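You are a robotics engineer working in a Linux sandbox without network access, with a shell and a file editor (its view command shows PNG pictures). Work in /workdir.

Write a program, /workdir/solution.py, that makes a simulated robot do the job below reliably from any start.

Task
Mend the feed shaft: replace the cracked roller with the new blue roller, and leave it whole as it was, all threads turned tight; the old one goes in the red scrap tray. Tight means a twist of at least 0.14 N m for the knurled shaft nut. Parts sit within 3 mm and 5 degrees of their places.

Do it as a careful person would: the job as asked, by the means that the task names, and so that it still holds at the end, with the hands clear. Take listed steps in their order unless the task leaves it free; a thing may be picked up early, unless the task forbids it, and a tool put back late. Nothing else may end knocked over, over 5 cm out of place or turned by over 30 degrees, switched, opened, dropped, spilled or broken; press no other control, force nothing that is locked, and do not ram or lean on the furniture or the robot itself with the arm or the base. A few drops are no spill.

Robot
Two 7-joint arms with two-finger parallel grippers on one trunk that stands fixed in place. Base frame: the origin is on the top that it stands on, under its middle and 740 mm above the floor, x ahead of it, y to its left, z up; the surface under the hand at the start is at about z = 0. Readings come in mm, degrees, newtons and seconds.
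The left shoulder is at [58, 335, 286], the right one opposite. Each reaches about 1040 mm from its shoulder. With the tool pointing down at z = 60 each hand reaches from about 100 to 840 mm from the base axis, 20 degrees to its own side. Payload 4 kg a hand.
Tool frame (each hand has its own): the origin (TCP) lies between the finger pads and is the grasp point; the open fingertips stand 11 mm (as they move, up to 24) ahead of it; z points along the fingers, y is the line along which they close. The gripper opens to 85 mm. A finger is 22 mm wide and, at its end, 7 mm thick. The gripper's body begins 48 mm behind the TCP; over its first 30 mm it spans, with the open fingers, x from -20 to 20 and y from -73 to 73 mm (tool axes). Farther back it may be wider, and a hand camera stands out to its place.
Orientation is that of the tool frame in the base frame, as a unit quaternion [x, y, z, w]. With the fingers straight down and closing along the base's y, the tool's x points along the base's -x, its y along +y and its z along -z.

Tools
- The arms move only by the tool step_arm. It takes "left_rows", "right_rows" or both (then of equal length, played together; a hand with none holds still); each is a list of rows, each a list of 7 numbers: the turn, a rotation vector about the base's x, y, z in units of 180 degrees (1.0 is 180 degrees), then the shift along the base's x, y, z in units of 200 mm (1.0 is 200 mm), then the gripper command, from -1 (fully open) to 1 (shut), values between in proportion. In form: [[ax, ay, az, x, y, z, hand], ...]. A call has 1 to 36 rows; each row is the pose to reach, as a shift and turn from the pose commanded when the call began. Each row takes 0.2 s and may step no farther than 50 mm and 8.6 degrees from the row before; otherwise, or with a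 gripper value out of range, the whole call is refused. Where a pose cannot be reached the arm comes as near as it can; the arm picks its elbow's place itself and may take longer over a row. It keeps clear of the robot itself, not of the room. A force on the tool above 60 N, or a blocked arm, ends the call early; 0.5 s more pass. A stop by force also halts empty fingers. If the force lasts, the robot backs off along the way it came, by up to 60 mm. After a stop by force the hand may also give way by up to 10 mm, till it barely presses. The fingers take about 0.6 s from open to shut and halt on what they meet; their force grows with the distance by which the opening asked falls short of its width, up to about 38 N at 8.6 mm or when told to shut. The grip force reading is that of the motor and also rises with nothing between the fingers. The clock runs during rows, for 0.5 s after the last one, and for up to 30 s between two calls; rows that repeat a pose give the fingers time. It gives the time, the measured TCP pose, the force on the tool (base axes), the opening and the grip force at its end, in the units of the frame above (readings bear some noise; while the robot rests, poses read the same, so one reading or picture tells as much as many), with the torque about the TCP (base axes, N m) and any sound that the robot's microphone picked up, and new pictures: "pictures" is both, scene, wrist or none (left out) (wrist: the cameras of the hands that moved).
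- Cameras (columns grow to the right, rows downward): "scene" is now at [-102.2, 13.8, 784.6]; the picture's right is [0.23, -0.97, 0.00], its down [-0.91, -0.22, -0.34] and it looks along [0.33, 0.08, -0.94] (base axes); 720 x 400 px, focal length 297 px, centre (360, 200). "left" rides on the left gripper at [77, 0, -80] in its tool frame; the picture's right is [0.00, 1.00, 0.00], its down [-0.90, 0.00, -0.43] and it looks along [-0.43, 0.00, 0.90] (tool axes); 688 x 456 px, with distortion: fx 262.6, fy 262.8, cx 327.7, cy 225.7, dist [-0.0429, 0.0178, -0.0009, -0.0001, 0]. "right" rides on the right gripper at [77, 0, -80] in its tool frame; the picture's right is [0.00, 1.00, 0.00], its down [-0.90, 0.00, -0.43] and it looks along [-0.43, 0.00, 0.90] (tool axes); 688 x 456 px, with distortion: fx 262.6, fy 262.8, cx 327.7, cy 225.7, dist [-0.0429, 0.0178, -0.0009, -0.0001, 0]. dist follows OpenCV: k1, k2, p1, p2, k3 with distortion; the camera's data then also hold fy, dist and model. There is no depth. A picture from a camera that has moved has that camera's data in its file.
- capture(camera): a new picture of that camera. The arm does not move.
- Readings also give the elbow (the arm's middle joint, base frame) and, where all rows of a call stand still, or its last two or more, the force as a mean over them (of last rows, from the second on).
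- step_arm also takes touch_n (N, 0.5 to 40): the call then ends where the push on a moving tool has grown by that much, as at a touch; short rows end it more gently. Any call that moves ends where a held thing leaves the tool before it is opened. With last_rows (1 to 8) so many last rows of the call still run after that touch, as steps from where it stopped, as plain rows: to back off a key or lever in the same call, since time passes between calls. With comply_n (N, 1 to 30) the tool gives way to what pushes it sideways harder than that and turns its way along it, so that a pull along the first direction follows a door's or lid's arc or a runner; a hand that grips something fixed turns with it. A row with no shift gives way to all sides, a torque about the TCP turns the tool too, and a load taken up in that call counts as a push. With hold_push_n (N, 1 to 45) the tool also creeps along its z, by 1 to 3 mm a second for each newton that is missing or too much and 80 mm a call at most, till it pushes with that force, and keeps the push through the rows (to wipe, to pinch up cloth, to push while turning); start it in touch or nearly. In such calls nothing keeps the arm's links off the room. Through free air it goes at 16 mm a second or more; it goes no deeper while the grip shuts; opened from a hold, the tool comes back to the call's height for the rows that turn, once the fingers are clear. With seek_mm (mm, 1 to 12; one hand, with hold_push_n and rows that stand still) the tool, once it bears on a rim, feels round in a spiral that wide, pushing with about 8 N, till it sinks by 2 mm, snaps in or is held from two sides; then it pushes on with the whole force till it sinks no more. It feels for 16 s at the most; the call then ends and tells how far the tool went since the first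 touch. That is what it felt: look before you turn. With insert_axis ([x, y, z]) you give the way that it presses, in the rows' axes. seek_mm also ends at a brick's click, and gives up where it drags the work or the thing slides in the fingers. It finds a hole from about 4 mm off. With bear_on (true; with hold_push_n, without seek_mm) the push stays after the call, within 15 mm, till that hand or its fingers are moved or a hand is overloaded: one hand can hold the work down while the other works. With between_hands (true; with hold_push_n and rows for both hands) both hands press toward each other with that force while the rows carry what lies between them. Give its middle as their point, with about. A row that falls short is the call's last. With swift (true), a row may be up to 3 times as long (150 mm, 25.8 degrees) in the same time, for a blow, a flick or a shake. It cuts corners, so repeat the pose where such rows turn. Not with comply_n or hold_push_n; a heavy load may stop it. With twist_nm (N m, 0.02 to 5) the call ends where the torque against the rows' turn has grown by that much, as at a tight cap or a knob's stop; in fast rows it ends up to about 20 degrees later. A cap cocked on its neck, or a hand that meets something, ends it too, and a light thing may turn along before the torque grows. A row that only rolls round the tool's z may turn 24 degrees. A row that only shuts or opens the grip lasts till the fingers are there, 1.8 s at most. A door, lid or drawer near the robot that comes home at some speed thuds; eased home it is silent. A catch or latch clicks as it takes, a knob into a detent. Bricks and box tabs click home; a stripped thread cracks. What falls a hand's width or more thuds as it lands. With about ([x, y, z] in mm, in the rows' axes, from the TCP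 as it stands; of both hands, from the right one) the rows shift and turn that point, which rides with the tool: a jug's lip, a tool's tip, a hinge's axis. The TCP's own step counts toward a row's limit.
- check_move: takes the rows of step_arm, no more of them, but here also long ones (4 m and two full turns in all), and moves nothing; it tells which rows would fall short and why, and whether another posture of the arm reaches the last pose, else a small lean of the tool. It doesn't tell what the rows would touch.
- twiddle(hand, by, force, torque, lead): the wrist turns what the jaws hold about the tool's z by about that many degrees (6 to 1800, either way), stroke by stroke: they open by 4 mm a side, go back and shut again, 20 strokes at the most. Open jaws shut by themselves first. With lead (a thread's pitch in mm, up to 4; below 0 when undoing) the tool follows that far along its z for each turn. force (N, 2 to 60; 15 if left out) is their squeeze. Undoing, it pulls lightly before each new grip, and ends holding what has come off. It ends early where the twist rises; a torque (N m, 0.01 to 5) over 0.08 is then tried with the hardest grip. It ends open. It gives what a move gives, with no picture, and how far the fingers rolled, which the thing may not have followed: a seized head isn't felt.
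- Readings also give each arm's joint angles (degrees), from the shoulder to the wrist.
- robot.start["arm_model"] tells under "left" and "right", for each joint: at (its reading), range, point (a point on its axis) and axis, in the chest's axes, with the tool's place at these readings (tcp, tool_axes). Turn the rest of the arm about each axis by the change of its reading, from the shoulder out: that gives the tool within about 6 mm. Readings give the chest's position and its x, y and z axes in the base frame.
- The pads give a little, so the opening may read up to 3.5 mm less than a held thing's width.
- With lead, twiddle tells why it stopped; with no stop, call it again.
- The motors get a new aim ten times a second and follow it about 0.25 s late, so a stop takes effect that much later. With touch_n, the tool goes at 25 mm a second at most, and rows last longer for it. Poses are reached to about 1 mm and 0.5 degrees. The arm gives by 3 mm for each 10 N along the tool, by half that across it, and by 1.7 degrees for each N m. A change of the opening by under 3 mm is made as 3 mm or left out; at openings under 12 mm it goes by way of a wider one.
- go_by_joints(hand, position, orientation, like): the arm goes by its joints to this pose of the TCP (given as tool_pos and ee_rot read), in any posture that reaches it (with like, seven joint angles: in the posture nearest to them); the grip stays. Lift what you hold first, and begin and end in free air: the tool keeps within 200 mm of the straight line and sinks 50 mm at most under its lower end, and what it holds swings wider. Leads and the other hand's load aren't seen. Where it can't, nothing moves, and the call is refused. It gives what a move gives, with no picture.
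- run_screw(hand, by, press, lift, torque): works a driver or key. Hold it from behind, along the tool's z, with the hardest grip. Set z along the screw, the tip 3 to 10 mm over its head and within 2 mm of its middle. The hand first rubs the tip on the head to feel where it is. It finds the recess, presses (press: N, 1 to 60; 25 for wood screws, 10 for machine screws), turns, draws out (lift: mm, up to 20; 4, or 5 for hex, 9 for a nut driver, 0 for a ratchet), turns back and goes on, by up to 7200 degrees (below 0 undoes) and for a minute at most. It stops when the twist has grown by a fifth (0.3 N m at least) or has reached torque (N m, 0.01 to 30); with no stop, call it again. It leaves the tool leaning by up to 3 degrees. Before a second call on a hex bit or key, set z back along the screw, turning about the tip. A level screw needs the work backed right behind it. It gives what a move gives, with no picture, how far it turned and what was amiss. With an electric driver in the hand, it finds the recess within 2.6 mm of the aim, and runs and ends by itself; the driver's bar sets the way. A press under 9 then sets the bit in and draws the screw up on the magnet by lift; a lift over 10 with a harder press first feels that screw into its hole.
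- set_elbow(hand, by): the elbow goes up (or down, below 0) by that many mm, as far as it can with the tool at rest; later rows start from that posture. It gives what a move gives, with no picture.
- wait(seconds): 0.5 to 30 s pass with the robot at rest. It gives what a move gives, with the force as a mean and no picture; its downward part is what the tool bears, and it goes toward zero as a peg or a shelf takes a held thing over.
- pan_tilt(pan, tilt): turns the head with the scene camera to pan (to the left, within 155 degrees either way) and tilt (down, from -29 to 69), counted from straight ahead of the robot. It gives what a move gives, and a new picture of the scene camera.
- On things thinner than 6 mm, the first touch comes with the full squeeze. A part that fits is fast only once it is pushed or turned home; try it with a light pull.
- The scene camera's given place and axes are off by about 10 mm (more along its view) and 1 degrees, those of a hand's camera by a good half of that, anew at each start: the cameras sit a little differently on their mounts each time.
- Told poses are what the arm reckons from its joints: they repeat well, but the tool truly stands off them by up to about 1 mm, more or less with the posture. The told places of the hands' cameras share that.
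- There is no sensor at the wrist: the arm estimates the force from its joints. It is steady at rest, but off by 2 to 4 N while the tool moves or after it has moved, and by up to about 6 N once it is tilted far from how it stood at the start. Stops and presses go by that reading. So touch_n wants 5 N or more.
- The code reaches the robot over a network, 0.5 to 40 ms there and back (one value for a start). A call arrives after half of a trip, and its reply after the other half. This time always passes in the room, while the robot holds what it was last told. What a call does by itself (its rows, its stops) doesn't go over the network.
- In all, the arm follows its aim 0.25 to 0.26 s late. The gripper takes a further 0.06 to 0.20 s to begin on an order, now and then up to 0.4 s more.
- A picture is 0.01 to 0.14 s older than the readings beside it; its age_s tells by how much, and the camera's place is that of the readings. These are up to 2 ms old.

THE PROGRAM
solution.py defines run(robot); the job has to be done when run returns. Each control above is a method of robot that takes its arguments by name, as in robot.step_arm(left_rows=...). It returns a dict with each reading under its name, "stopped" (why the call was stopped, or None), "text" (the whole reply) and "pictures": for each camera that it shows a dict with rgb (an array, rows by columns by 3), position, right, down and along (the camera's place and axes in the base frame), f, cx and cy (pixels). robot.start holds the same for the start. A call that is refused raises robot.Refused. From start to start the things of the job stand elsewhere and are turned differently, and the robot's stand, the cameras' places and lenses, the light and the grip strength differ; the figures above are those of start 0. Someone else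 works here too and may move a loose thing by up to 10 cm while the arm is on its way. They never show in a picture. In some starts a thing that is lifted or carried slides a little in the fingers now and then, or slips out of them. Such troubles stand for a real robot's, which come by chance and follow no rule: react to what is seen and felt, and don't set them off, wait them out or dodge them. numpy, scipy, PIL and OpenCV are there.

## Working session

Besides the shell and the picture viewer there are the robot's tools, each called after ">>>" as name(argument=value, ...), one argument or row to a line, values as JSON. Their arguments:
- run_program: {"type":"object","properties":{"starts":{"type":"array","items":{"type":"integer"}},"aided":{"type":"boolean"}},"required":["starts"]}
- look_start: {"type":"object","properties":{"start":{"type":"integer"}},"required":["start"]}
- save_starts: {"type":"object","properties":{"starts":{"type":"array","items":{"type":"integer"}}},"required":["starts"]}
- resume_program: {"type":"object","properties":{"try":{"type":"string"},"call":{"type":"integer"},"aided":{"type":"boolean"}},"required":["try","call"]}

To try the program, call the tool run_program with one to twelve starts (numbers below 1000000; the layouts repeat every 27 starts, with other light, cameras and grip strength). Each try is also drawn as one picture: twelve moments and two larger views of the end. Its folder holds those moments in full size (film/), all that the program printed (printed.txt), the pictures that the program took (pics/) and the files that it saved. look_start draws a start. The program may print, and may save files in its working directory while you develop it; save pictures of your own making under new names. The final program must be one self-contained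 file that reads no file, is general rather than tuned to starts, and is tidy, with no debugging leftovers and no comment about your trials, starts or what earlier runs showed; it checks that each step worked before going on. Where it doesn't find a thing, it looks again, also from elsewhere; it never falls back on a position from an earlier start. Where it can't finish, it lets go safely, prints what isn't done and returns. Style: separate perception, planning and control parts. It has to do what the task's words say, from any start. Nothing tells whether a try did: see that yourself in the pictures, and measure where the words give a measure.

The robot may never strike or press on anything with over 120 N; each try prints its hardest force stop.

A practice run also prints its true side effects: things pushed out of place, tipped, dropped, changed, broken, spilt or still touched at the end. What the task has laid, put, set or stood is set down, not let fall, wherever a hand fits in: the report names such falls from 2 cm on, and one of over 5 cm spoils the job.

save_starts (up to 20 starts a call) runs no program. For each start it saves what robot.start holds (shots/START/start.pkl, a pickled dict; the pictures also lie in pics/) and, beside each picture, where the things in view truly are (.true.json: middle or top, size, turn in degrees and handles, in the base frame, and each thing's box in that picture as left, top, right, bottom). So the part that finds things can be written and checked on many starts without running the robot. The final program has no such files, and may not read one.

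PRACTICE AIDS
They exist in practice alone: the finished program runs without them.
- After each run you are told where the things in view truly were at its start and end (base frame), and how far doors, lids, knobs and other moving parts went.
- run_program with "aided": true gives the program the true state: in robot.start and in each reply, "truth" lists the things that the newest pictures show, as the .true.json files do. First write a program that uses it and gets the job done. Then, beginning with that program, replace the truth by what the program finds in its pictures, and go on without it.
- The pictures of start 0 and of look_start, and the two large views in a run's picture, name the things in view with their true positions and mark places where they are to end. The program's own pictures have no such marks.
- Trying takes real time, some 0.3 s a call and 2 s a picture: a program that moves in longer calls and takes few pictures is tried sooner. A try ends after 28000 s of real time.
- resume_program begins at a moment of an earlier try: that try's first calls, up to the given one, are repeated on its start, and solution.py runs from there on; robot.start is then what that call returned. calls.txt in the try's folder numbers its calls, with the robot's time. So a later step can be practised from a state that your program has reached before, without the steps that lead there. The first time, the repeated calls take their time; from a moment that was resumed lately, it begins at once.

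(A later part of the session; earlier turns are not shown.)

```bash
cd /workdir; cat src/c_planning.py; cat dev/x4.py
```

```text
# ======================================================================================
# Planning: which hand, from which side, by which way
# ======================================================================================

AZIMUTHS = np.arange(-180.0, 180.0, 10.0)
TRAVEL = SHAFT_TOP + 46             # the grip point's height on its way from place to place
HOVER = 48.0                        # how far over a part the hand stops to look
LEAST_ROOM, AMPLE_ROOM = 2.0, 25.0  # in mm to things, in degrees to joint limits
RELAY_COST = 18.0                   # of setting a part down on the way
SWITCH_COST = 8.0                   # of changing hands
FAILED_COST = 100.0                 # of trying a pose again that has not worked


@dataclass
class Approach:
    """A hand's way down to where a part rests or is to rest. At the nut, its wrist can roll by `stroke` either way."""
    hand: str
    hold: Hold
    rest: Rest
    poses: np.ndarray
    cost: float
    stroke: float = 0.0

    @property
    def azimuth(self):
        return self.poses[-1, 3]


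def cost_of(room):
    return np.where(room < LEAST_ROOM, np.inf, 100 / (np.clip(room, 0, AMPLE_ROOM) + 2))


def other(hand):
    return HANDS[1 - HANDS.index(hand)]


def between(start, end, count):
    """Poses on the straight way from each start to each end, the start left out."""
    share = np.arange(1, count + 1)[:, None] / count
    return start[..., None, :] + share * (end - start)[..., None, :]


def tilts_at_shaft(part):
    """Low on the shaft the hand has to lean, for the shaft to pass beside its palm."""
    return (0,) if part is NUT else (30,) if part.seat < ROLLER.seat else (0, 20)


class Planner:
    """Chooses among poses by the room that they leave. It moves nothing."""

    def __init__(self, world):
        self.world = world
        self.failed = []        # (hand, pose) that turned out not to work
        self.taken = []         # spots of the table that turned out not to be bare

    def balls(self, hand, poses, opening):
        """The centres and radii of balls that cover the hand and arm at each pose."""
        linkage = self.world.linkages[hand]
        _, elbow, wrist, _ = linkage.solve(poses)
        tcp, axes = tool_frames(poses)
        shape = np.vstack(hand_balls(opening))
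        links = [elbow + share * (wrist - elbow) for share in (0, 1 / 3, 2 / 3)] + [0.7 * elbow + 0.3 * linkage.shoulder]
        centres = tcp[..., None, :] + shape[:, :3] @ np.swapaxes(axes, -1, -2)
        return np.concatenate([centres, np.stack(links, -2)], -2), np.r_[shape[:, 3], [55] * len(links)]

    def room(self, hand, poses, opening, skip=()):
        """The least room round the arm, over the table or to a joint limit, at each pose."""
        centres, radii = self.balls(hand, poses, opening)
        body = len(hand_balls(opening)[0])
        return np.minimum.reduce([(self.world.distance(centres, (hand, *skip)) - radii).min(-1),
                                  (centres[..., :body, 2] - radii[:body]).min(-1),
                                  self.world.linkages[hand].solve(poses)[3]])

    def approaches(self, hand, hold, rest):
        """All workable ways down to a rest with this hold."""
        part, skip = hold.part, self._touchable(hand, hold.part, rest)
        azimuths = AZIMUTHS if rest.lying is None else rest.lying - hold.lying + np.array([0, 180])
        ends = np.array([hold.pose(rest.xy, rest.floor, azimuth) for azimuth in azimuths])
        found = []
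        for slant in {0.0, 0.0 if rest.on_shaft else np.clip(np.tan(np.radians(hold.tilt)), -0.6, 0.6)}:
            rise = np.minimum([TRAVEL, 150, 110, 80, HOVER, 12, 0], TRAVEL - ends[0, 2])
            poses = np.repeat(ends[:, None], len(rise), 1)
            poses[..., :3] += rise[:, None] * UP + slant * np.maximum(rise - 12, 0)[:, None] * heading(poses[..., 3])
            room, stroke = self.room(hand, poses, hold.opening, skip).min(-1), np.zeros(len(ends))
            costs = cost_of(room) + abs(slant) + abs(hold.tilt) / part.height
            if part is NUT and rest.on_shaft:
                costs, stroke = self._strokes(room)
            costs = costs + self.distrust(hand, ends)
            found += [Approach(hand, hold, rest, way, cost, roll) for way, cost, roll
                      in zip(self.world.linkages[hand].unwound(poses), costs, stroke) if np.isfinite(cost)]
        return found

    def room_along(self, way):
        return self.room(way.hand, way.poses, way.hold.opening, self._touchable(way.hand, way.hold.part, way.rest)).min()

    @staticmethod
    def _touchable(hand, part, rest):
        """What the hand may come close to at this rest. The other arm will make way."""
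        return (other(hand), part) + ("shaft",) * rest.on_shaft + ("plate",) * bool(rest.floor >= PLATE[2])

    @staticmethod
    def _strokes(room):
        """For each azimuth, the cost and the reach of the best stroke about it."""
        reaches = np.array([2, 3, 4, 5, 6, 7])
        costs = np.array([2 * cost_of(np.min([np.roll(room, k) for k in range(-n, n + 1)], 0)) + 60 / n
                          - np.min([np.roll(room, k) for k in range(-n, n + 1)], 0) / 100 for n in reaches])
        return costs.min(0) - 12, reaches[costs.argmin(0)] * (AZIMUTHS[1] - AZIMUTHS[0])

    def distrust(self, hand, poses):
        """What each pose costs for being like those that have not worked."""
        costs = np.zeros(len(poses))
        for bad in (pose for side, pose in self.failed if side == hand):
            near = np.linalg.norm(poses[:, :3] - bad[:3], axis=-1) < 12
            unlike = np.hypot(wrap(poses[:, 3] - bad[3]), poses[:, 4] - bad[4])
            costs += near * np.interp(unlike, [12, 20, 70], [FAILED_COST, 20, 3])
        return costs

    @staticmethod
    def holds(part, rest):
        """The holds with which a part can be taken from its rest."""
        if rest.lying is not None:
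            return [Hold.level(part, tilt, lying) for lying in (0, 90) for tilt in (0, 20, 30, 45, -25, -45, -55)]
        return [Hold.usual(part, tilt) for tilt in (tilts_at_shaft(part) if rest.on_shaft else (0, 20, 30, -25, -45))]

    @staticmethod
    def makeshift_holds(part, rest):
        """Holds, off the middle or askew, that will do to take a part out of a cramped place."""
        tilts = (0, 20, 45, -25, -45)
        holds = ([Hold.usual(part, tilt) for tilt in tilts] if rest.lying is None else
                 [Hold.level(part, tilt, lying) for tilt in tilts for lying in range(10, 180, 20)])
        return [replace(hold, out=out, sure=False) for hold in holds for out in (-7, 0, 7)] * (not rest.on_shaft)

    def placings(self, hand, hold, goal):
        """The ways to put a part, held so, in the tray or on the shaft."""
        if hold.lying is not None:
            return []
        if goal == "tray":
            return self.approaches(hand, hold, Rest(self.world.tray[:2], TRAY_FLOOR))
        if goal == "shaft" and hold.sure and hold.tilt in tilts_at_shaft(hold.part):
            return self.approaches(hand, hold, self.world.on_shaft(hold.part.seat))
        return []

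    def pickup(self, part, goal, hand_in_use, azimuths):
        """The best way to take a part that is to go to the goal; None if there is none."""
        rest, best, least = self.world.rests[part], None, np.inf
        for holds, extra in ((self.holds(part, rest), 0), (self.makeshift_holds(part, rest), RELAY_COST)):
            for hand, hold in product(HANDS, holds if least > FAILED_COST else []):
                picks = self.approaches(hand, hold, rest)
                puts = self.placings(hand, hold, goal) if picks else []
                fixed = (extra + SWITCH_COST * (hand != hand_in_use)
                         + RELAY_COST * (hold.lying is not None and not hold.can_right))
                for pick in picks:
                    onward = min([RELAY_COST] + [put.cost + abs(put.azimuth - pick.azimuth) / 90 for put in puts])
                    cost = fixed + pick.cost + abs(pick.azimuth - azimuths[hand]) / 200 + onward
                    if cost < least:
                        best, least = pick, cost
        return best

    def putdown(self, hand, hold, goal, pose):
        """The best way to put a held part at its goal or, failing that, on a spot from which it can get there."""
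        if hold.lying is not None:
            upright = self.putdown(hand, hold.righted(), goal, pose) if hold.can_right else None
            return upright or self._laying(hand, hold, pose)
        puts = [put for put in self.placings(hand, hold, goal) if put.cost < FAILED_COST]
        if puts:
            return min(puts, key=lambda put: put.cost + abs(put.azimuth - pose[3]) / 90)
        part = hold.part
        final = [put for side in HANDS for tilt in tilts_at_shaft(part)
                 for put in self.placings(side, Hold.usual(part, tilt), "tray" if part is CRACKED else "shaft")]
        final = min(final, key=lambda put: put.cost + SWITCH_COST * (put.hand != hand), default=None)

        def onward(rest):
            picks = self.approaches(final.hand, final.hold, rest) if final else []
            return min((pick.cost + abs(pick.azimuth - final.azimuth) / 90 for pick in picks), default=100)

        return self._parking(hand, hold, pose, [None], onward)

    def _laying(self, hand, hold, pose):
        """The best way to lay a lying part down where it can be taken again and stood up."""
        holds = [Hold.level(hold.part, tilt, 0) for tilt in (30, -55)]

        def onward(rest):
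            return min((pick.cost for again in holds for pick in self.approaches(hand, again, rest)), default=100)

        return self._parking(hand, hold, pose, range(0, 180, 30), onward)

    def _parking(self, hand, hold, pose, lyings, onward):
        """The best way down to a spot of the table, counting the cost of getting onward from there."""
        best, least = None, np.inf
        for spot, spot_cost in self.parking_spots(hold.part, pose):
            for rest in (Rest(spot, lying=lying) for lying in lyings):
                puts = self.approaches(hand, hold, rest)
                rest_cost = spot_cost + onward(rest) if puts else np.inf
                for put in puts:
                    cost = rest_cost + put.cost + abs(put.azimuth - pose[3]) / 90
                    if cost < least:
                        best, least = put, cost
        return best

    def parking_spots(self, part, pose):
        """A spread of open spots of the table, each with a cost for being hemmed in or far off."""
        world = self.world
        spots = world.table_points(15, 70)
        openness = np.min([world.distance(spots + z * UP, (part, *HANDS)) for z in (10, 100, 200)], 0)
        for xy in self.taken + [rest.xy for known, rest in world.rests.items() if known is SPARE]:
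            openness = np.minimum(openness, np.linalg.norm(spots[:, :2] - xy, axis=-1) - 45)
        costs = (0.4 * np.maximum(60 - openness, 0) + 0.05 * np.maximum(150 - world.inside_table(spots), 0)
                 + (np.linalg.norm(spots[:, :2] - world.shaft[:2], axis=-1)
                    + np.linalg.norm(spots[:, :2] - pose[:2], axis=-1)) / 70)
        chosen = []
        for i in np.argsort(costs):
            if openness[i] > 25 and all(np.linalg.norm(spots[i, :2] - spot) > 50 for spot, _ in chosen):
                chosen.append((spots[i, :2], costs[i]))
                if len(chosen) == 14:
                    break
        return chosen

    def first_hand(self):
        """The hand that can do the most of the job."""
        world = self.world
        sites = [(NUT, world.rests[NUT]), (CRACKED, world.rests[CRACKED]), (CRACKED, Rest(world.tray[:2], TRAY_FLOOR))]
        sites += [(part, Rest(xy)) for part, xy in world.last_seen.items()]

        def cost(hand):
            return sum(min([25] + [way.cost for hold in self.holds(part, rest) for way in self.approaches(hand, hold, rest)])
                       for part, rest in sites)

        return min(HANDS, key=cost)

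    def route(self, hand, start, end, opening):
        """The poses to go through, in free air, from one pose to another; None if no way is found."""
        high = [np.r_[pose[:2], max(pose[2], LEAFLET[2] + 40), pose[3:]] for pose in (start, end)]
        for stops in ([start, end], [start, *high, end]):
            legs = [self._leg(hand, a, b, opening) for a, b in zip(stops, stops[1:])]
            if all(legs):
                return sum(legs, [])
        return None

    def _leg(self, hand, start, end, opening):
        """A route with one corner at the most."""
        def room(paths):
            rooms = in_batches(lambda poses: self.room(hand, poses, opening), paths.reshape(-1, 5))
            return rooms.reshape(paths.shape[:-1]).min(-1)

        wanted = min(room(np.array([start, end])) - 2, 14)
        if room(between(start, end, 24)) >= wanted:
            return [end]
        middle, offsets = (start + end) / 2, np.arange(-210, 211, 70)
        places = grid(middle[0] + offsets, middle[1] + offsets, [TRAVEL + 10, 330, 430])
        vias = np.array([(*place, azimuth, tilt) for place in np.vstack([places, start[:3] + 90 * UP, end[:3] + 90 * UP])
                         for azimuth in (start[3], middle[3], end[3]) for tilt in {0, middle[4]}])
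        vias = vias[self.room(hand, vias, opening) >= wanted]
        if len(vias) == 0:
            return None
        rooms = np.minimum(room(between(start, vias, 12)), room(between(vias, end, 12)))
        lengths = np.linalg.norm(vias - start, axis=-1) + np.linalg.norm(vias - end, axis=-1)
        best = (np.minimum(rooms, 14) - lengths / 200).argmax()
        return [vias[best], end] if rooms[best] >= min(wanted, LEAST_ROOM) else None

    def _usable(self, hand, poses):
        """Those of the poses that leave an open hand good room and have not failed before."""
        return poses[(self.room(hand, poses, 85, (other(hand),)) > 16) & (self.distrust(hand, poses) < FAILED_COST / 4)]

    def retreats(self, hand, pose, busy_poses):
        """Poses, the best first, that take an idle arm out of the other's way; none if it is clear of it."""
        busy, busy_radii = self.balls(other(hand), busy_poses, 45)
        linkage = self.world.linkages[hand]
        swing, radius, z = grid(np.arange(-165, 166, 15), (230, 300, 380, 460), (330, 430)).T
        places = linkage.shoulder * [1, 1, 0] + radius[:, None] * heading(swing) + z[:, None] * UP
        roll = np.clip(pose[3] - linkage.solve(pose)[0][0], -110, 110)
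        poses = np.vstack([pose, self._usable(hand, np.c_[places, swing + roll, 0 * z])])
        gaps = []
        for candidate in poses:
            centres, radii = self.balls(hand, candidate, 85)
            gaps.append((np.linalg.norm(busy[..., None, :] - centres, axis=-1) - busy_radii[:, None] - radii).min())
        merit = (np.minimum(gaps, 200) - np.linalg.norm(poses - pose, axis=-1) / 15
                 + np.minimum(self.world.inside_table(poses[:, :3]), 0) / 5)
        return [] if gaps[0] > 90 else [poses[i] for i in np.argsort(-merit)[:8] if gaps[i] > gaps[0] + 20]

    def viewpoints(self, hand, camera_at, target, azimuth, count):
        """Poses, as unlike as can be, from which the hand's camera has a point in good view."""
        dx, dy, dz, turn, tilt = grid((-45, 0, 45), (-45, 0, 45), (45, 80, 130), np.arange(-75, 76, 25), (0, 25)).T
        poses = self.world.linkages[hand].unwound(np.c_[target + np.c_[dx, dy, dz], azimuth + turn, tilt])
        poses = self._usable(hand, poses[np.abs(poses[:, 3] - azimuth) < 90])
        good, looks, rim = [], [], target + circle(10, 3, count=8)
        for pose in poses:
            camera = camera_at(pose)
            u, v = camera.project(target) / camera.lens["size"]
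            if 0.25 < u < 0.75 and 0.15 < v < 0.52 and self.world.in_sight(camera.position, rim, HANDS).all():
                good.append(pose)
                looks.append(np.r_[(target - camera.position) @ camera.axes, 70 * heading(pose[3]), 2 * pose[4]])
        chosen = [int(np.linalg.norm(np.array(good) - np.r_[target + 45 * UP, azimuth, 0], axis=-1).argmin())] if good else []
        while 0 < len(chosen) < min(count, len(good)):
            gaps = np.linalg.norm(np.array(looks)[:, None] - np.array(looks)[chosen], axis=-1).min(-1)
            chosen.append(int(gaps.argmax()))
        return sorted((good[i] for i in chosen), key=lambda pose: pose[3])

    def lookout(self, hand, camera_at, pose, points, weights):
        """The pose from which the hand's camera sees the most of these points of the table, and their weight."""
        places = self.world.table_points(70, 40)
        places = places[np.argsort(np.linalg.norm(places - points[weights.argmax()], axis=-1))[:40]]
        poses = np.array([(*place[:2], TRAVEL + 30, azimuth, 0) for place in places for azimuth in AZIMUTHS[::4]])
        poses = self._usable(hand, self.world.linkages[hand].unwound(poses))
        shown = []
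        for candidate in poses:
            camera = camera_at(candidate)
            shown.append(camera.frames(points, 25) & (camera.project(points)[:, 1] < 0.6 * camera.lens["size"][1])
                         & (np.linalg.norm(points - camera.position, axis=-1) < SIGHT))
        best, most, merit = None, 0.0, 0.0
        for i in np.argsort([-weights[mask].sum() for mask in shown])[:24]:
            seen = weights[shown[i]][self.world.in_sight(camera_at(poses[i]).position, points[shown[i]], HANDS)].sum()
            if seen / (1 + np.linalg.norm(poses[i] - pose) / 1000) > merit:
                best, most, merit = poses[i], seen, seen / (1 + np.linalg.norm(poses[i] - pose) / 1000)
        return best, most

def run(robot):
    np.set_printoptions(suppress=True,precision=1)
    import pickle
    st=dict(robot.start); st['pictures']={h:robot.capture(camera=h)['pictures'][h] for h in HANDS}
    if 'arm_model' not in st: st['arm_model']=ARM_MODEL
    class R:
        start=st; Refused=robot.Refused
        def __getattr__(s,n): return getattr(robot,n)
    w=World({h:Linkage(st,h) for h in HANDS}); arm=Arm(R(),'left',w)
    print(arm.pose,arm._reading('joint angles'))
    arm.move(np.r_[arm.pose[:2],395,arm.pose[3:]]); q=arm._reading('joint angles'); print(arm.pose,q)
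    sw=w.linkages['left'].solve(arm.pose)[0][0]
    for pose in (np.r_[arm.pose[:3],sw,0],np.r_[w.linkages['left'].shoulder[:2]+450*heading(sw)[:2],395,sw,0],np.r_[w.linkages['left'].shoulder[:2]+350*heading(sw)[:2],350,sw,0]):
        tcp,axes=tool_frames(pose); print(pose,w.linkages['left'].solve(pose)[0])
        try:
            r=robot.go_by_joints(hand='left',position=tcp.tolist(),like=[*map(float,q[:4]),0,90,0],orientation=Rotation.from_matrix(axes).as_quat().tolist())
            arm._note(r); arm._adopt_reading(); print(arm.pose,arm._reading('joint angles'),r['text'][:200]); break
        except robot.Refused as e: print('refused',e)
    print(arm.can_follow([np.array([230,-200,259,-80.,0])]))
ARM_MODEL = {'left': {'at': [28.05, 2.37, -3.04, 77.45, 0.11, 100.03, 149.0], 'range': [[-175.0, 175.0], [-126.0, 126.0], [-175.0, 175.0], [2.0, 145.0], [-175.0, 175.0], [-117.0, 117.0], [-175.0, 175.0]], 'point': [[60.0, 330.0, -128.3], [62.5, 334.7, 0.0], [73.2, 336.3, 210.2], [77.6, 326.7, 420.5], [250.0, 215.4, 457.3], [339.2, 161.5, 476.1], [339.5, 161.1, 308.6]], 'axis': [[0.0, 0.0, -1.0], [0.4703, 0.8825, 0.0], [0.0364, -0.0194, 0.9991], [0.5163, 0.8564, -0.0022], [0.8431, -0.5078, 0.1768], [0.516, 0.8566, -0.0004], [0.0022, -0.0017, -1.0]], 'slides': [False, False, False, False, False, False, False], 'tcp': [339.8, 160.8, 166.6], 'tool_axes': [[-1.0, 0.0011, -0.0022], [0.0011, 1.0, -0.0017], [0.0022, -0.0017, -1.0]]}, 'right': {'at': [21.97, 7.23, -15.29, 80.33, 1.89, 92.73, 142.94], 'range': [[-175.0, 175.0], [-126.0, 126.0], [-175.0, 175.0], [2.0, 145.0], [-175.0, 175.0], [-117.0, 117.0], [-175.0, 175.0]], 'point': [[60.0, -330.0, -128.3], [62.0, -335.0, 0.0], [88.9, -331.0, 208.7], [109.6, -316.0, 417.7], [271.9, -185.5, 427.7], [356.3, -121.6, 432.6], [356.1, -121.5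, 265.2]], 'axis': [[0.0, 0.0, 1.0], [-0.3741, 0.9274, 0.0], [-0.1167, -0.0471, -0.9921], [-0.6035, 0.7966, 0.0332], [-0.7971, -0.602, -0.047], [-0.6026, 0.798, 0.0002], [0.0007, 0.0002, 1.0]], 'slides': [False, False, False, False, False, False, False], 'tcp': [356.0, -121.5, 123.1], 'tool_axes': [[-1.0, 0.0, 0.0007], [0.0, 1.0, -0.0002], [-0.0007, -0.0002, -1.0]]}}
```

```bash
cd /workdir; cat src/b_perception.py
```

```text
# ======================================================================================
# Perception: shapes of known size are fitted to the colours and edges of the pictures
# ======================================================================================

POOR_FIT, GOOD_FIT = 0.3, 0.45     # the least colour score for a thing that is expected there, and one that isn't
GROUNDS = {0.0: "table", TRAY_FLOOR: "red", PLATE[2]: "plate"}     # the colour of the floor at each height
MOUNT_SPREAD = np.array([4, 4, 9, 0.5, 0.5, 0.5])    # how far a hand's camera tends to be shifted and turned
SIGHT = 440.0                      # up to this distance a hand's camera makes out the smallest part


def ramp(x, zero, one):
    return np.clip((x - zero) / (one - zero), 0, 1)


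def in_batches(function, rows):
    return np.concatenate([function(rows[i:i + 4000]) for i in range(0, len(rows), 4000)])


def maximise(score, start, spans, steps, rounds=3):
    """The best values and their score: a grid round the start, then finer grids round the best."""
    best, spans, steps = np.array(start, float), np.array(spans, float), np.array(steps, float)
    for _ in range(rounds):
        counts = np.round(spans / steps)
        trials = best + grid(*(np.arange(-n, n + 1) for n in counts)) * steps
        scores = in_batches(score, trials)
        best, spans, steps = trials[scores.argmax()], np.minimum(spans, steps), steps / 3
    return best, scores.max()


class Camera:
    """A camera's place and lens."""

    def __init__(self, lens, position, axes):
        self.lens, self.position, self.axes = lens, position, axes

    @classmethod
    def of(cls, picture):
        axes = np.stack([picture["right"], picture["down"], picture["along"]], -1).astype(float)
        lens = {key: picture[key] for key in ("f", "fy", "cx", "cy", "dist") if key in picture}
        lens["size"] = np.array(picture["rgb"].shape[1::-1])
        return cls(lens, np.array(picture["position"], float), axes)

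    def remounted(self, error):
        """The camera as it truly sits, given its mount's shift and turn in its own axes."""
        turn = Rotation.from_rotvec(error[3:], degrees=True).as_matrix()
        return Camera(self.lens, self.position + self.axes @ error[:3], self.axes @ turn)

    def project(self, points):
        p = (points - self.position) @ self.axes
        x, y = np.clip(np.moveaxis(p[..., :2] / np.maximum(p[..., 2:], 1e-3), -1, 0), -3, 3)
        k1, k2, p1, p2, _ = self.lens.get("dist", np.zeros(5))
        r = x * x + y * y
        gain = 1 + k1 * r + k2 * r * r
        u = x * gain + 2 * p1 * x * y + p2 * (r + 2 * x * x)
        v = y * gain + 2 * p2 * x * y + p1 * (r + 2 * y * y)
        return np.stack([self.lens["f"] * u + self.lens["cx"],
                         self.lens.get("fy", self.lens["f"]) * v + self.lens["cy"]], -1)

    def frames(self, points, margin=2):
        """Whether the points lie within the picture."""
        pixels = self.project(points)
        return ((pixels > margin) & (pixels < self.lens["size"] - 1 - margin)).all(-1)


class View:
    """A picture. Colours are judged against the table's own, which takes out the light's tint."""

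    def __init__(self, picture, camera, table_points, robot_balls):
        self.camera = camera
        self.rgb = cv2.GaussianBlur(picture["rgb"][..., :3].astype(np.float32), (0, 0), 0.8) + 4
        self.free = np.ones(self.rgb.shape[:2], np.float32)     # 0 where the robot itself is in the way
        for *centre, radius in robot_balls:
            depth = (centre - camera.position) @ camera.axes[:, 2]
            if depth > 2 * radius:
                u, v = camera.project(np.array(centre))
                cv2.circle(self.free, (int(u), int(v)), int(radius * camera.lens["f"] / depth), 0, -1)
        shown = table_points[self.sample(self.free, table_points) > 0.99]
        colours = self.sample(self.rgb, shown) if len(shown) > 20 else self.rgb[self.free > 0]
        self.table_colour = np.median(colours, 0)
        self._maps = {}

    def sample(self, image, points):
        """The image's values at these points of the room; 0 outside the picture."""
        return self.sample_pixels(image, self.camera.project(points))

    @staticmethod
    def sample_pixels(image, pixels):
        flat = pixels.reshape(-1, 2).astype(np.float32)
        padded = np.resize(flat, (len(flat) // 1024 + 1, 1024, 2)) if len(flat) else np.zeros((1, 1, 2), np.float32)
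        values = cv2.remap(image, padded, None, cv2.INTER_LINEAR).reshape(-1, *image.shape[2:])
        return values[:len(flat)].reshape(pixels.shape[:-1] + image.shape[2:])

    @cached_property
    def tones(self):
        """Redness, blueness and lightness beside the table's, as logarithms."""
        r, g, b = np.moveaxis(np.log(self.rgb / self.table_colour), -1, 0)
        return cv2.GaussianBlur(r - g, (0, 0), 0.8), cv2.GaussianBlur(b - g, (0, 0), 0.8), g

    @cached_property
    def slopes(self):
        image = self.rgb / self.table_colour
        return cv2.Sobel(image, -1, 1, 0, scale=1 / 8), cv2.Sobel(image, -1, 0, 1, scale=1 / 8)

    def colour(self, name):
        """How much each pixel looks like this colour, from 0 to 1."""
        if name not in self._maps:
            red, blue, light = self.tones
            tests = {
                "table": [(red, -0.06, -0.03), (red, 0.2, 0.12), (blue, 0.12, 0.06), (blue, -0.25, -0.15),
                          (light, -1.6, -1.2)],
                "card": [(red, 0, -0.04), (red, -0.25, -0.18), (blue, 0.1, 0.15), (light, -0.6, -0.3)],
                "plate": [(red, -0.08, -0.14), (red, -0.5, -0.4), (blue, 0.15, 0.25), (light, 0.3, 0.1)],
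                "red": [(red, 0.35, 0.55), (blue, -0.25, -0.1)],
                "blue": [(red, -0.28, -0.42), (blue, 0.25, 0.4)],
                "green": [(red, -0.22, -0.36), (blue, 0.25, 0.12)],
                "brass": [(red, -0.15, -0.05), (red, 0.55, 0.4), (blue, -0.14, -0.26)],
                "steel": [(blue - red, 0.12, 0.2), (red, -0.32, -0.24), (blue, 0, 0.06), (light, -1.1, -0.7)],
                "grey": [(red, 0.45, 0.3), (red, -0.25, -0.15), (blue, 0.04, 0.1), (light, -1.5, -1.1)],
                "dark": [(light, -0.5, -0.9)],
                "black": [(red, -0.35, -0.25), (red, 0.3, 0.2), (blue, -0.35, -0.2), (light, -0.8, -1.2)],
            }[name]
            self._maps[name] = np.prod([ramp(*test) for test in tests], 0).astype(np.float32)
        return self._maps[name]

    def over_fingers(self, points, margin):
        """Whether the points show in the part of the picture that the hand itself never reaches into."""
        fingertips = np.argmin(self.free.min(1))
        return self.camera.frames(points, margin) & (self.camera.project(points)[..., 1] < fingertips - margin)

    def shows(self, name, points):
        return self.sample(self.colour(name), points)

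    def blur_at(self, points):
        """How many mm an edge is blurred by, as far off as these points."""
        return max(2.0, 2 * np.linalg.norm(self.camera.position - points.mean(0)) / self.camera.lens["f"])

    def edge(self, points, tangents):
        """How strong an edge runs through each point in the given direction."""
        pixels = self.camera.project(points)
        along = unit(self.camera.project(points + 0.3 * tangents) - pixels)
        across = sum(sign * self.sample_pixels(slope, pixels) * along[..., k:k + 1]
                     for sign, slope, k in zip((1, -1), self.slopes, (1, 0)))
        return np.sqrt(np.linalg.norm(across, axis=-1))


def circle(radius, z, start=0, end=360, count=20):
    """Points on an arc round the z axis."""
    return radius * heading(np.linspace(start, end, count, endpoint=end - start < 360)) + z * UP


def outline(size, out, z, count=9):
    """Points along the sides of a level rectangle, moved outward by `out`."""
    x, y = (np.linspace(8 - half, half - 8, count) for half in size[:2])
    return np.vstack([grid(x, [-size[1] - out, size[1] + out], z), grid([-size[0] - out, size[0] + out], y, z)])


def score_table(view, places, margin):
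    inner, outer = (placed(places, outline(TABLE + out, 0, 0, 24)) for out in (-margin, margin))
    filling = placed(places, grid(np.linspace(-0.9, 0.9, 9) * TABLE[0], np.linspace(-0.85, 0.85, 5) * TABLE[1], 0))
    rim = (view.shows("table", inner) - view.shows("table", outer)) * view.sample(view.free, outer)
    return rim.mean(-1) + (view.shows("table", filling) - 0.5 * view.sample(view.free, filling)).mean(-1)


def score_shaft(view, xy):
    """How well a green pulley, over a blue roller, on the grey plate, shows at each xy."""
    toward = view.camera.position[:2] - xy
    places = np.c_[xy, np.degrees(np.arctan2(toward[:, 1], toward[:, 0]))]
    pulley = np.vstack([circle(16.5, z, -70, 70, 7) for z in (161, 167)])
    roller = np.vstack([circle(15, z, -60, 60, 5) for z in (123, 130)])
    green, blue, plate = (view.shows(name, placed(places, points)).mean(-1) for name, points in
                          (("green", pulley), ("blue", roller), ("plate", circle(31, PLATE[2], -100, 100, 9))))
    return np.sqrt(green) * (blue + plate) / 2


def score_plate(view, places):
    inner, outer = (placed(places, outline(PLATE, out, PLATE[2] / 2)) for out in (-5, 5))
    return (view.shows("plate", inner) * (1 - view.shows("plate", outer))).mean(-1)


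def score_tray(view, places):
    """How well the red stops at the tray's rim, as far as that is in the picture."""
    inner, outer, foot = (placed(places, outline(TRAY, *at)) for at in ((-4, TRAY[2]), (4, TRAY[2]), (4, 0)))
    free = view.sample(view.free, inner) * view.sample(view.free, outer)
    step = view.shows("red", inner) - np.minimum(view.shows("red", outer), view.shows("red", foot))
    return (step * free).sum(-1) / np.maximum(free.sum(-1), 0.5 * free.shape[-1])


def score_leaflet(view, places, margin):
    """How well the card's face shows at each place, with the table beside its foot and its sides."""
    length = np.hypot(LEAFLET_LEAN, LEAFLET[2])

    def on_card(across_and_up):
        across, share = across_and_up[:, 0], across_and_up[:, 1] / length
        return placed(places, np.stack([across, share * LEAFLET_LEAN - LEAFLET[1], share * LEAFLET[2]], -1))

    def rim(out):
        across, up = np.linspace(-190, 190, 14), np.linspace(15, length - 15, 9)
        return on_card(np.vstack([grid(across, -out), grid([-LEAFLET[0] - out, LEAFLET[0] + out], up),
                                  grid(across[::2], length + out)]))

    inner, outer = rim(-margin), rim(margin)
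    beside = view.shows("table", outer) + 0.5 * view.sample(view.free, outer) * (1 - view.shows("card", outer))
    return (view.shows("card", inner) * beside - view.shows("table", inner)).mean(-1)


def best_place(score, spots, yaws, spans, steps):
    """The best of the spots at any of the yaws, refined, and its score."""
    trials = np.array([(*spot[:2], yaw) for spot in spots for yaw in yaws]).reshape(-1, 3)
    if len(trials) == 0:
        return None, 0.0
    return maximise(score, trials[in_batches(score, trials).argmax()], spans, steps)


def find_tray(view, world):
    spots = world.table_points(10, 30)
    spots = spots[view.shows("red", spots + 20 * UP) > 0.3]
    return best_place(lambda p: score_tray(view, p), spots, range(0, 180, 10), (9, 9, 9), (3, 3, 3))


def survey(views, world):
    """Fill in the table from all the wide views, and the things on it from the first. Tells whether they were found."""
    view, table = views[0], (250, 0, 0)
    for margin, spans, steps in ((40, (300, 420, 90), (50, 60, 6)), (20, (80, 80, 12), (16, 16, 2))):
        table = maximise(lambda p: sum(score_table(v, p, margin) for v in views), table, spans, steps, 2)[0]
    world.table = table
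    shaft, shaft_fit = best_place(lambda p: score_shaft(view, p[:, :2]), world.table_points(6, 30), [0],
                                  (6, 6, 0), (2, 2, 1))
    tray, tray_fit = find_tray(view, world)
    spots = world.table_points(16, 50)
    leaflet, leaflet_fit = best_place(lambda p: score_leaflet(view, p, 16),
                                      spots[view.shows("card", spots + LEAFLET[2] / 2 * UP) > 0.3],
                                      range(-180, 180, 6), (12, 12, 6), (6, 6, 2))
    if shaft_fit < 0.25 or min(tray_fit, leaflet_fit) < 0.4:
        return False
    world.shaft = maximise(lambda p: score_plate(view, p), shaft, (6, 6, 90), (3, 3, 6))[0]
    world.tray = tray
    world.leaflet = maximise(lambda p: score_leaflet(view, p, 6), leaflet, (16, 16, 4), (4, 4, 1))[0]
    world.table[2] += 180 * (abs(wrap(leaflet[2] - world.table[2])) > 90)
    world.rests = {part: world.on_shaft(part.seat) for part in STACK}
    return True


def glimpse_spare(view, world):
    """The xy of a lone bluish speck of a roller's size in a wide view; None if there is none."""
    spots = world.table_points(5, 30) + SPARE.height / 2 * UP
    speck = view.sample(ramp(view.tones[1], 0.1, 0.3), spots[:, None] + circle(9, 0, count=8)).mean(-1)
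    scores = speck * view.shows("table", spots[:, None] + circle(30, 0)).mean(-1)
    order = np.flatnonzero(scores > 0.6)
    order = order[world.in_sight(view.camera.position, spots[order] + 10 * UP, HANDS)]
    return spots[order[scores[order].argmax()], :2] if len(order) else None


def refine_survey(views, world):
    """Correct the plate's turn and the places of the tray and the spare from the views of a hand's camera."""
    world.shaft[2] = maximise(lambda p: sum(score_plate(v, p) for v in views), world.shaft, (0, 0, 12), (1, 1, 3))[0][2]
    fits = [maximise(lambda p: score_tray(view, p), world.tray, (18, 18, 6), (3, 3, 2), 2) for view in views]
    tray, fit = max(fits, key=lambda found: found[1])
    if fit > 0.7:
        world.tray = tray
    for view in sorted(views, key=lambda view: view.camera.position[2]):
        rest = find_part(view, world, SPARE)
        if rest and rest.lying is None:
            world.rests[SPARE] = rest
            break


def part_points(view, centres, axes, points):
    """A part's own points at each centre: x faces the camera, and z leaves the end that the camera sees."""
    toward = view.camera.position - centres
    up = axes * np.where((toward * axes).sum(-1, keepdims=True) < 0, -1, 1)
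    front = unit(toward - up * (toward * up).sum(-1, keepdims=True))
    return centres[:, None] + points @ np.stack([front, np.cross(up, front), up], -2)


def score_colours(view, part, centres, axes=UP):
    """How well the part's colour fills its shape at each centre, and stops at its outline and its bore."""
    radius, half = part.diameter / 2, part.height / 2
    margin = view.blur_at(centres)

    def sample(points, shade=False):
        points = part_points(view, centres, axes, points)
        free, shown = view.sample(view.free, points), view.shows(part.colour, points)
        return free * (np.maximum(shown, view.shows("dark", points)) if shade else shown), free

    def share(points, shade=False):
        shown, free = sample(points, shade)
        return shown.sum(-1) / np.maximum(free.sum(-1), 0.6 * len(points))

    face = circle((max(part.hub, BORE) + radius) / 2, half, count=12)
    side = np.vstack([circle(radius, z * half, -55, 55, 5) for z in (-0.6, 0, 0.6)])
    if part.colour == "steel" and np.all(axes == UP):       # its side only mirrors the table
        side = face
    body = 0.7 * np.maximum(share(face), share(side)) + 0.3 * share(np.vstack([face, side]), shade=True)
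    ends = np.minimum(*(sample(circle(radius + margin, z * (half + margin / 2), count=16))[0] for z in (1, -1)))
    flanks = sample(grid(0, [-radius - margin, radius + margin], np.array([-0.6, 0, 0.6]) * half))[0]
    bore = 0 if part.colour in ("black", "steel") else share(circle(BORE / 3, half, count=4))
    return body - np.c_[ends, flanks].mean(-1) - 0.4 * bore


def score_edges(view, part, centres, axes=UP):
    """How strong the edges of the part's bore, hub, rim, foot and flanks are at each centre."""
    radius, half = part.diameter / 2 - 0.5, part.height / 2

    def strength(points, tangents):
        at, ahead = (part_points(view, centres, axes, p) for p in (points, points + tangents))
        return (view.edge(at, ahead - at) * view.sample(view.free, at)).mean(-1)

    def ring(r, z, *arc):
        points = circle(r, z, *arc)
        return strength(points, np.cross(UP, points) / r)

    found = [ring(BORE, half), ring(radius, half), ring(radius, -half, -70, 70, 9) / 2,
             strength(grid(0, [-radius, radius], np.linspace(-0.7, 0.7, 4) * half), UP) / 2]
    return sum(found) + (ring(part.hub, half) if part.hub else 0)


def fit_part(view, part, centre, span, axis=UP, beneath=()):
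    """The part's centre within `span` of a guess, and how well its colours fit. Parts beneath it help to place it."""
    def at(xy, z):
        return np.c_[xy, np.full(len(xy), z)]

    def colours(xy):
        return score_colours(view, part, at(xy, centre[2]), axis)

    def all_colours(xy):
        lower = [score_colours(view, known, at(xy, known.seat + known.height / 2)) for known in beneath]
        return np.mean([colours(xy), *lower], 0)

    def edges(xy):
        return score_edges(view, part, at(xy, centre[2]), axis)

    xy = maximise(lambda p: (2 + len(beneath) / 2) * all_colours(p) + edges(p), centre[:2], (span, span), (1.2, 1.2), 1)[0]
    reach = 3 if beneath else 2
    xy = maximise(lambda p: 0.3 * colours(p) + edges(p), xy, (reach, reach), (0.5, 0.5))[0]
    return np.r_[xy, centre[2]], colours(xy[None])[0]


def score_outline(view, part, centres, axes, floor):
    """Along how much of its outline the part stands out from its floor, or from the tray or plate beside it."""
    def rim(out):
        radius, half = part.diameter / 2 + out, part.height / 2 + out
        points = np.vstack([circle(radius, half, 100, 260, 9), circle(radius, -half, -80, 80, 9),
                            grid(0, [-radius, radius], np.array([-0.7, 0, 0.7]) * half)])
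        return part_points(view, centres, axes, points)

    outer, inner = (rim(side * view.blur_at(centres)) for side in (1, -1))
    steps = [view.shows(name, outer) * (1 - view.shows(name, inner)) for name in GROUNDS.values()]
    return (np.max(steps, 0) * (1 - view.shows(GROUNDS[floor], inner))).mean(-1)


def likely_spots(view, world, part, near):
    """Open spots in the picture, within a move's length of `near` if given, that have some of the part's colour."""
    spots = world.table_points(4, -20)
    if near is not None:
        spots = spots[np.linalg.norm(spots[:, :2] - near, axis=-1) < 140]
    spots = spots[np.linalg.norm(spots - view.camera.position, axis=-1) < 1.2 * SIGHT]
    spots = spots[view.over_fingers(spots, 10) & view.over_fingers(spots + part.height * UP, 10)]
    spots = spots + world.floor(spots)[:, None] * UP
    glimpse = view.shows(part.colour, spots[:, None] + circle(part.diameter / 3, part.height * 0.8, count=6))
    spots = spots[(glimpse.sum(-1) > 1) & (world.distance(spots + 12 * UP, (part, "plate", *HANDS)) > 3)]
    return spots[world.in_sight(view.camera.position, spots + 10 * UP, (part, *HANDS))]


def find_part(view, world, part, near=None):
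    """Where the part stands or lies, near a place or anywhere in the picture; None if it does not show."""
    spots, guesses = likely_spots(view, world, part, near), []
    for floor in np.unique(spots[:, 2]):
        for lying in [None, *range(0, 180, 15)]:
            rest = Rest(np.zeros(2), floor, lying)
            centres = spots[spots[:, 2] == floor] * [1, 1, 0] + rest.centre(part)
            scores = in_batches(lambda c: score_colours(view, part, c, rest.axis())
                                + score_outline(view, part, c, rest.axis(), floor), centres)
            guesses.append((scores.max() + 0.3 * (lying is None), replace(rest, xy=centres[scores.argmax(), :2])))
    best, best_score = None, 0.0
    for _, guess in sorted(guesses, key=lambda pair: -pair[0])[:4]:
        rest, fit = refit(view, part, guess, 4)
        centre = rest.centre(part)[None]
        outline = score_outline(view, part, centre, rest.axis(), rest.floor)[0]
        edges = score_edges(view, part, centre, rest.axis())[0]
        if (fit > GOOD_FIT and outline + 0.2 * edges > 0.7 and fit + outline + edges > best_score
                and not is_known_thing(view, world, part, rest)):
            best, best_score = rest, fit + outline + edges
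    return best


def is_known_thing(view, world, part, rest):
    """Whether what looks like the part at this rest is, for a good share, a thing that is known to show there."""
    eye = view.camera.position
    points = np.vstack([circle(part.diameter / 3, z * part.height / 3, count=6) for z in (-1, 1)])
    rays = part_points(view, rest.centre(part)[None], rest.axis(), points)[0] - eye
    on_floor = eye + rays * (rest.floor - eye[2]) / rays[:, 2:]
    ground = {TRAY_FLOOR: "tray", PLATE[2]: "plate"}.get(rest.floor)
    return world.in_sight(eye, on_floor, (part, ground, *HANDS)).mean() < 0.7


def refit(view, part, rest, span):
    """The part's rest as this picture shows it, within `span` of the given one, and how well it fits."""
    centre, fit = fit_part(view, part, rest.centre(part), span, rest.axis())
    lying = rest.lying
    if lying is not None:
        def score(trials):
            centres, axes = np.c_[trials[:, :2], np.full(len(trials), centre[2])], heading(trials[:, 2])
            return score_colours(view, part, centres, axes) + score_edges(view, part, centres, axes)

        *xy, lying = maximise(score, (*centre[:2], lying), (1.5, 1.5, 9), (0.75, 0.75, 3), 2)[0]
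        centre = np.array(xy)
    return Rest(centre[:2], rest.floor, lying, rest.on_shaft), fit


def is_bare(view, points):
    """Whether the picture shows nothing but the table at these points, leaving out hidden ones."""
    free = view.sample(view.free, points)
    return ((1 - view.shows("table", points)) * free).sum() <= 0.06 * len(points)


def fit_mount(views, world, part):
    """How a hand's camera sits off its told place, from several views of a part; and the part's xy.

    Each view is fitted by itself. The error of the mount is what brings them to agree; if no
    likely error does, even with a stray view left out, the answer is None.
    """
    told, rest = [view.camera for view in views], world.rests[part]
    centre, values = rest.centre(part), np.zeros(9)

    def misfit(v, sightings):
        pixels = [camera.remounted(v[:6]).project(centre + v[6:]) - seen for camera, seen in sightings]
        return np.r_[np.ravel(pixels) / 0.7, v[:6] / MOUNT_SPREAD, v[8] / 0.7]

    for span, fewest in ((16, 3), (3, 4)):
        sightings = []
        for view, camera in zip(views, told):
            view.camera = camera.remounted(values[:6])
            found, fit = fit_part(view, part, centre + values[6:], span, rest.axis(), world.beneath(part))
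            if fit > POOR_FIT / 2:
                sightings.append((camera, view.camera.project(found)))
        fits = [(least_squares(misfit, values, args=(chosen,)), len(views) - count)
                for count in range(fewest, len(sightings) + 1) for chosen in combinations(sightings, count)]
        cost, values = min(((fit.cost + 8 * strays, fit.x) for fit, strays in fits),
                           key=lambda pair: pair[0], default=(np.inf, None))
        if cost > 20:
            return None
    for view, camera in zip(views, told):
        view.camera = camera.remounted(values[:6])
    return values[:6], centre[:2] + values[6:8]


def find_shaft_top(view, world):
    """The xy of the nut over the pulley, within 50 mm of where the survey has it; None if they do not show."""
    centre, fit = fit_part(view, NUT, world.rests[NUT].centre(NUT), 50, beneath=world.beneath(NUT))
    return centre[:2] if fit > POOR_FIT else None


def find_on_shaft(view, world, part):
    """The height of the part's underside, if it shows in its seat or caught near the shaft's end; else None."""
    def score(height):
        centre, fit = fit_part(view, part, world.on_shaft(height).centre(part), 1)
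        return (fit + score_edges(view, part, centre[None])[0]) * (fit > 0.2)

    best, height = max((score(z), z) for z in (part.seat, THREAD_START if part is NUT else SHAFT_SHOULDER))
    return height if best > 1.35 else None


def fit_held(view, hold, pose):
    """How far from where it should be the held part shows, across the camera's line of sight."""
    centre = hold.base(pose) + hold.part.height / 2 * UP
    across = unit(np.cross(heading(pose[3] + 90), centre - view.camera.position))

    def score(offsets):
        centres = centre + offsets * across
        return score_edges(view, hold.part, centres) + score_colours(view, hold.part, centres) / 2

    return maximise(score, [0], [10], [0.4], 2)[0][0]


def in_view(view, world, points, skip=()):
    """Whether the points are in the picture, near enough, and hidden by no finger or known thing."""
    return (view.over_fingers(points, 15) & (np.linalg.norm(points - view.camera.position, axis=-1) < SIGHT)
            & world.in_sight(view.camera.position, points, (*HANDS, *skip)))


def has_gone(view, world, part):
    """Whether the view shows bare table where a part should be."""
    points = world.rests[part].centre(part) + circle(part.diameter / 4, part.height / 4, count=12)
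    return in_view(view, world, points, (part, "tray")).all() and view.shows("table", points).mean() > 0.5


def tray_has_moved(view, world):
    """Whether the view shows bare table where some of the tray should be."""
    points = placed(world.tray, outline(TRAY, -9, TRAY[2] - 4))
    return (view.shows("table", points) * in_view(view, world, points, ("tray",))).mean() > 0.15
```

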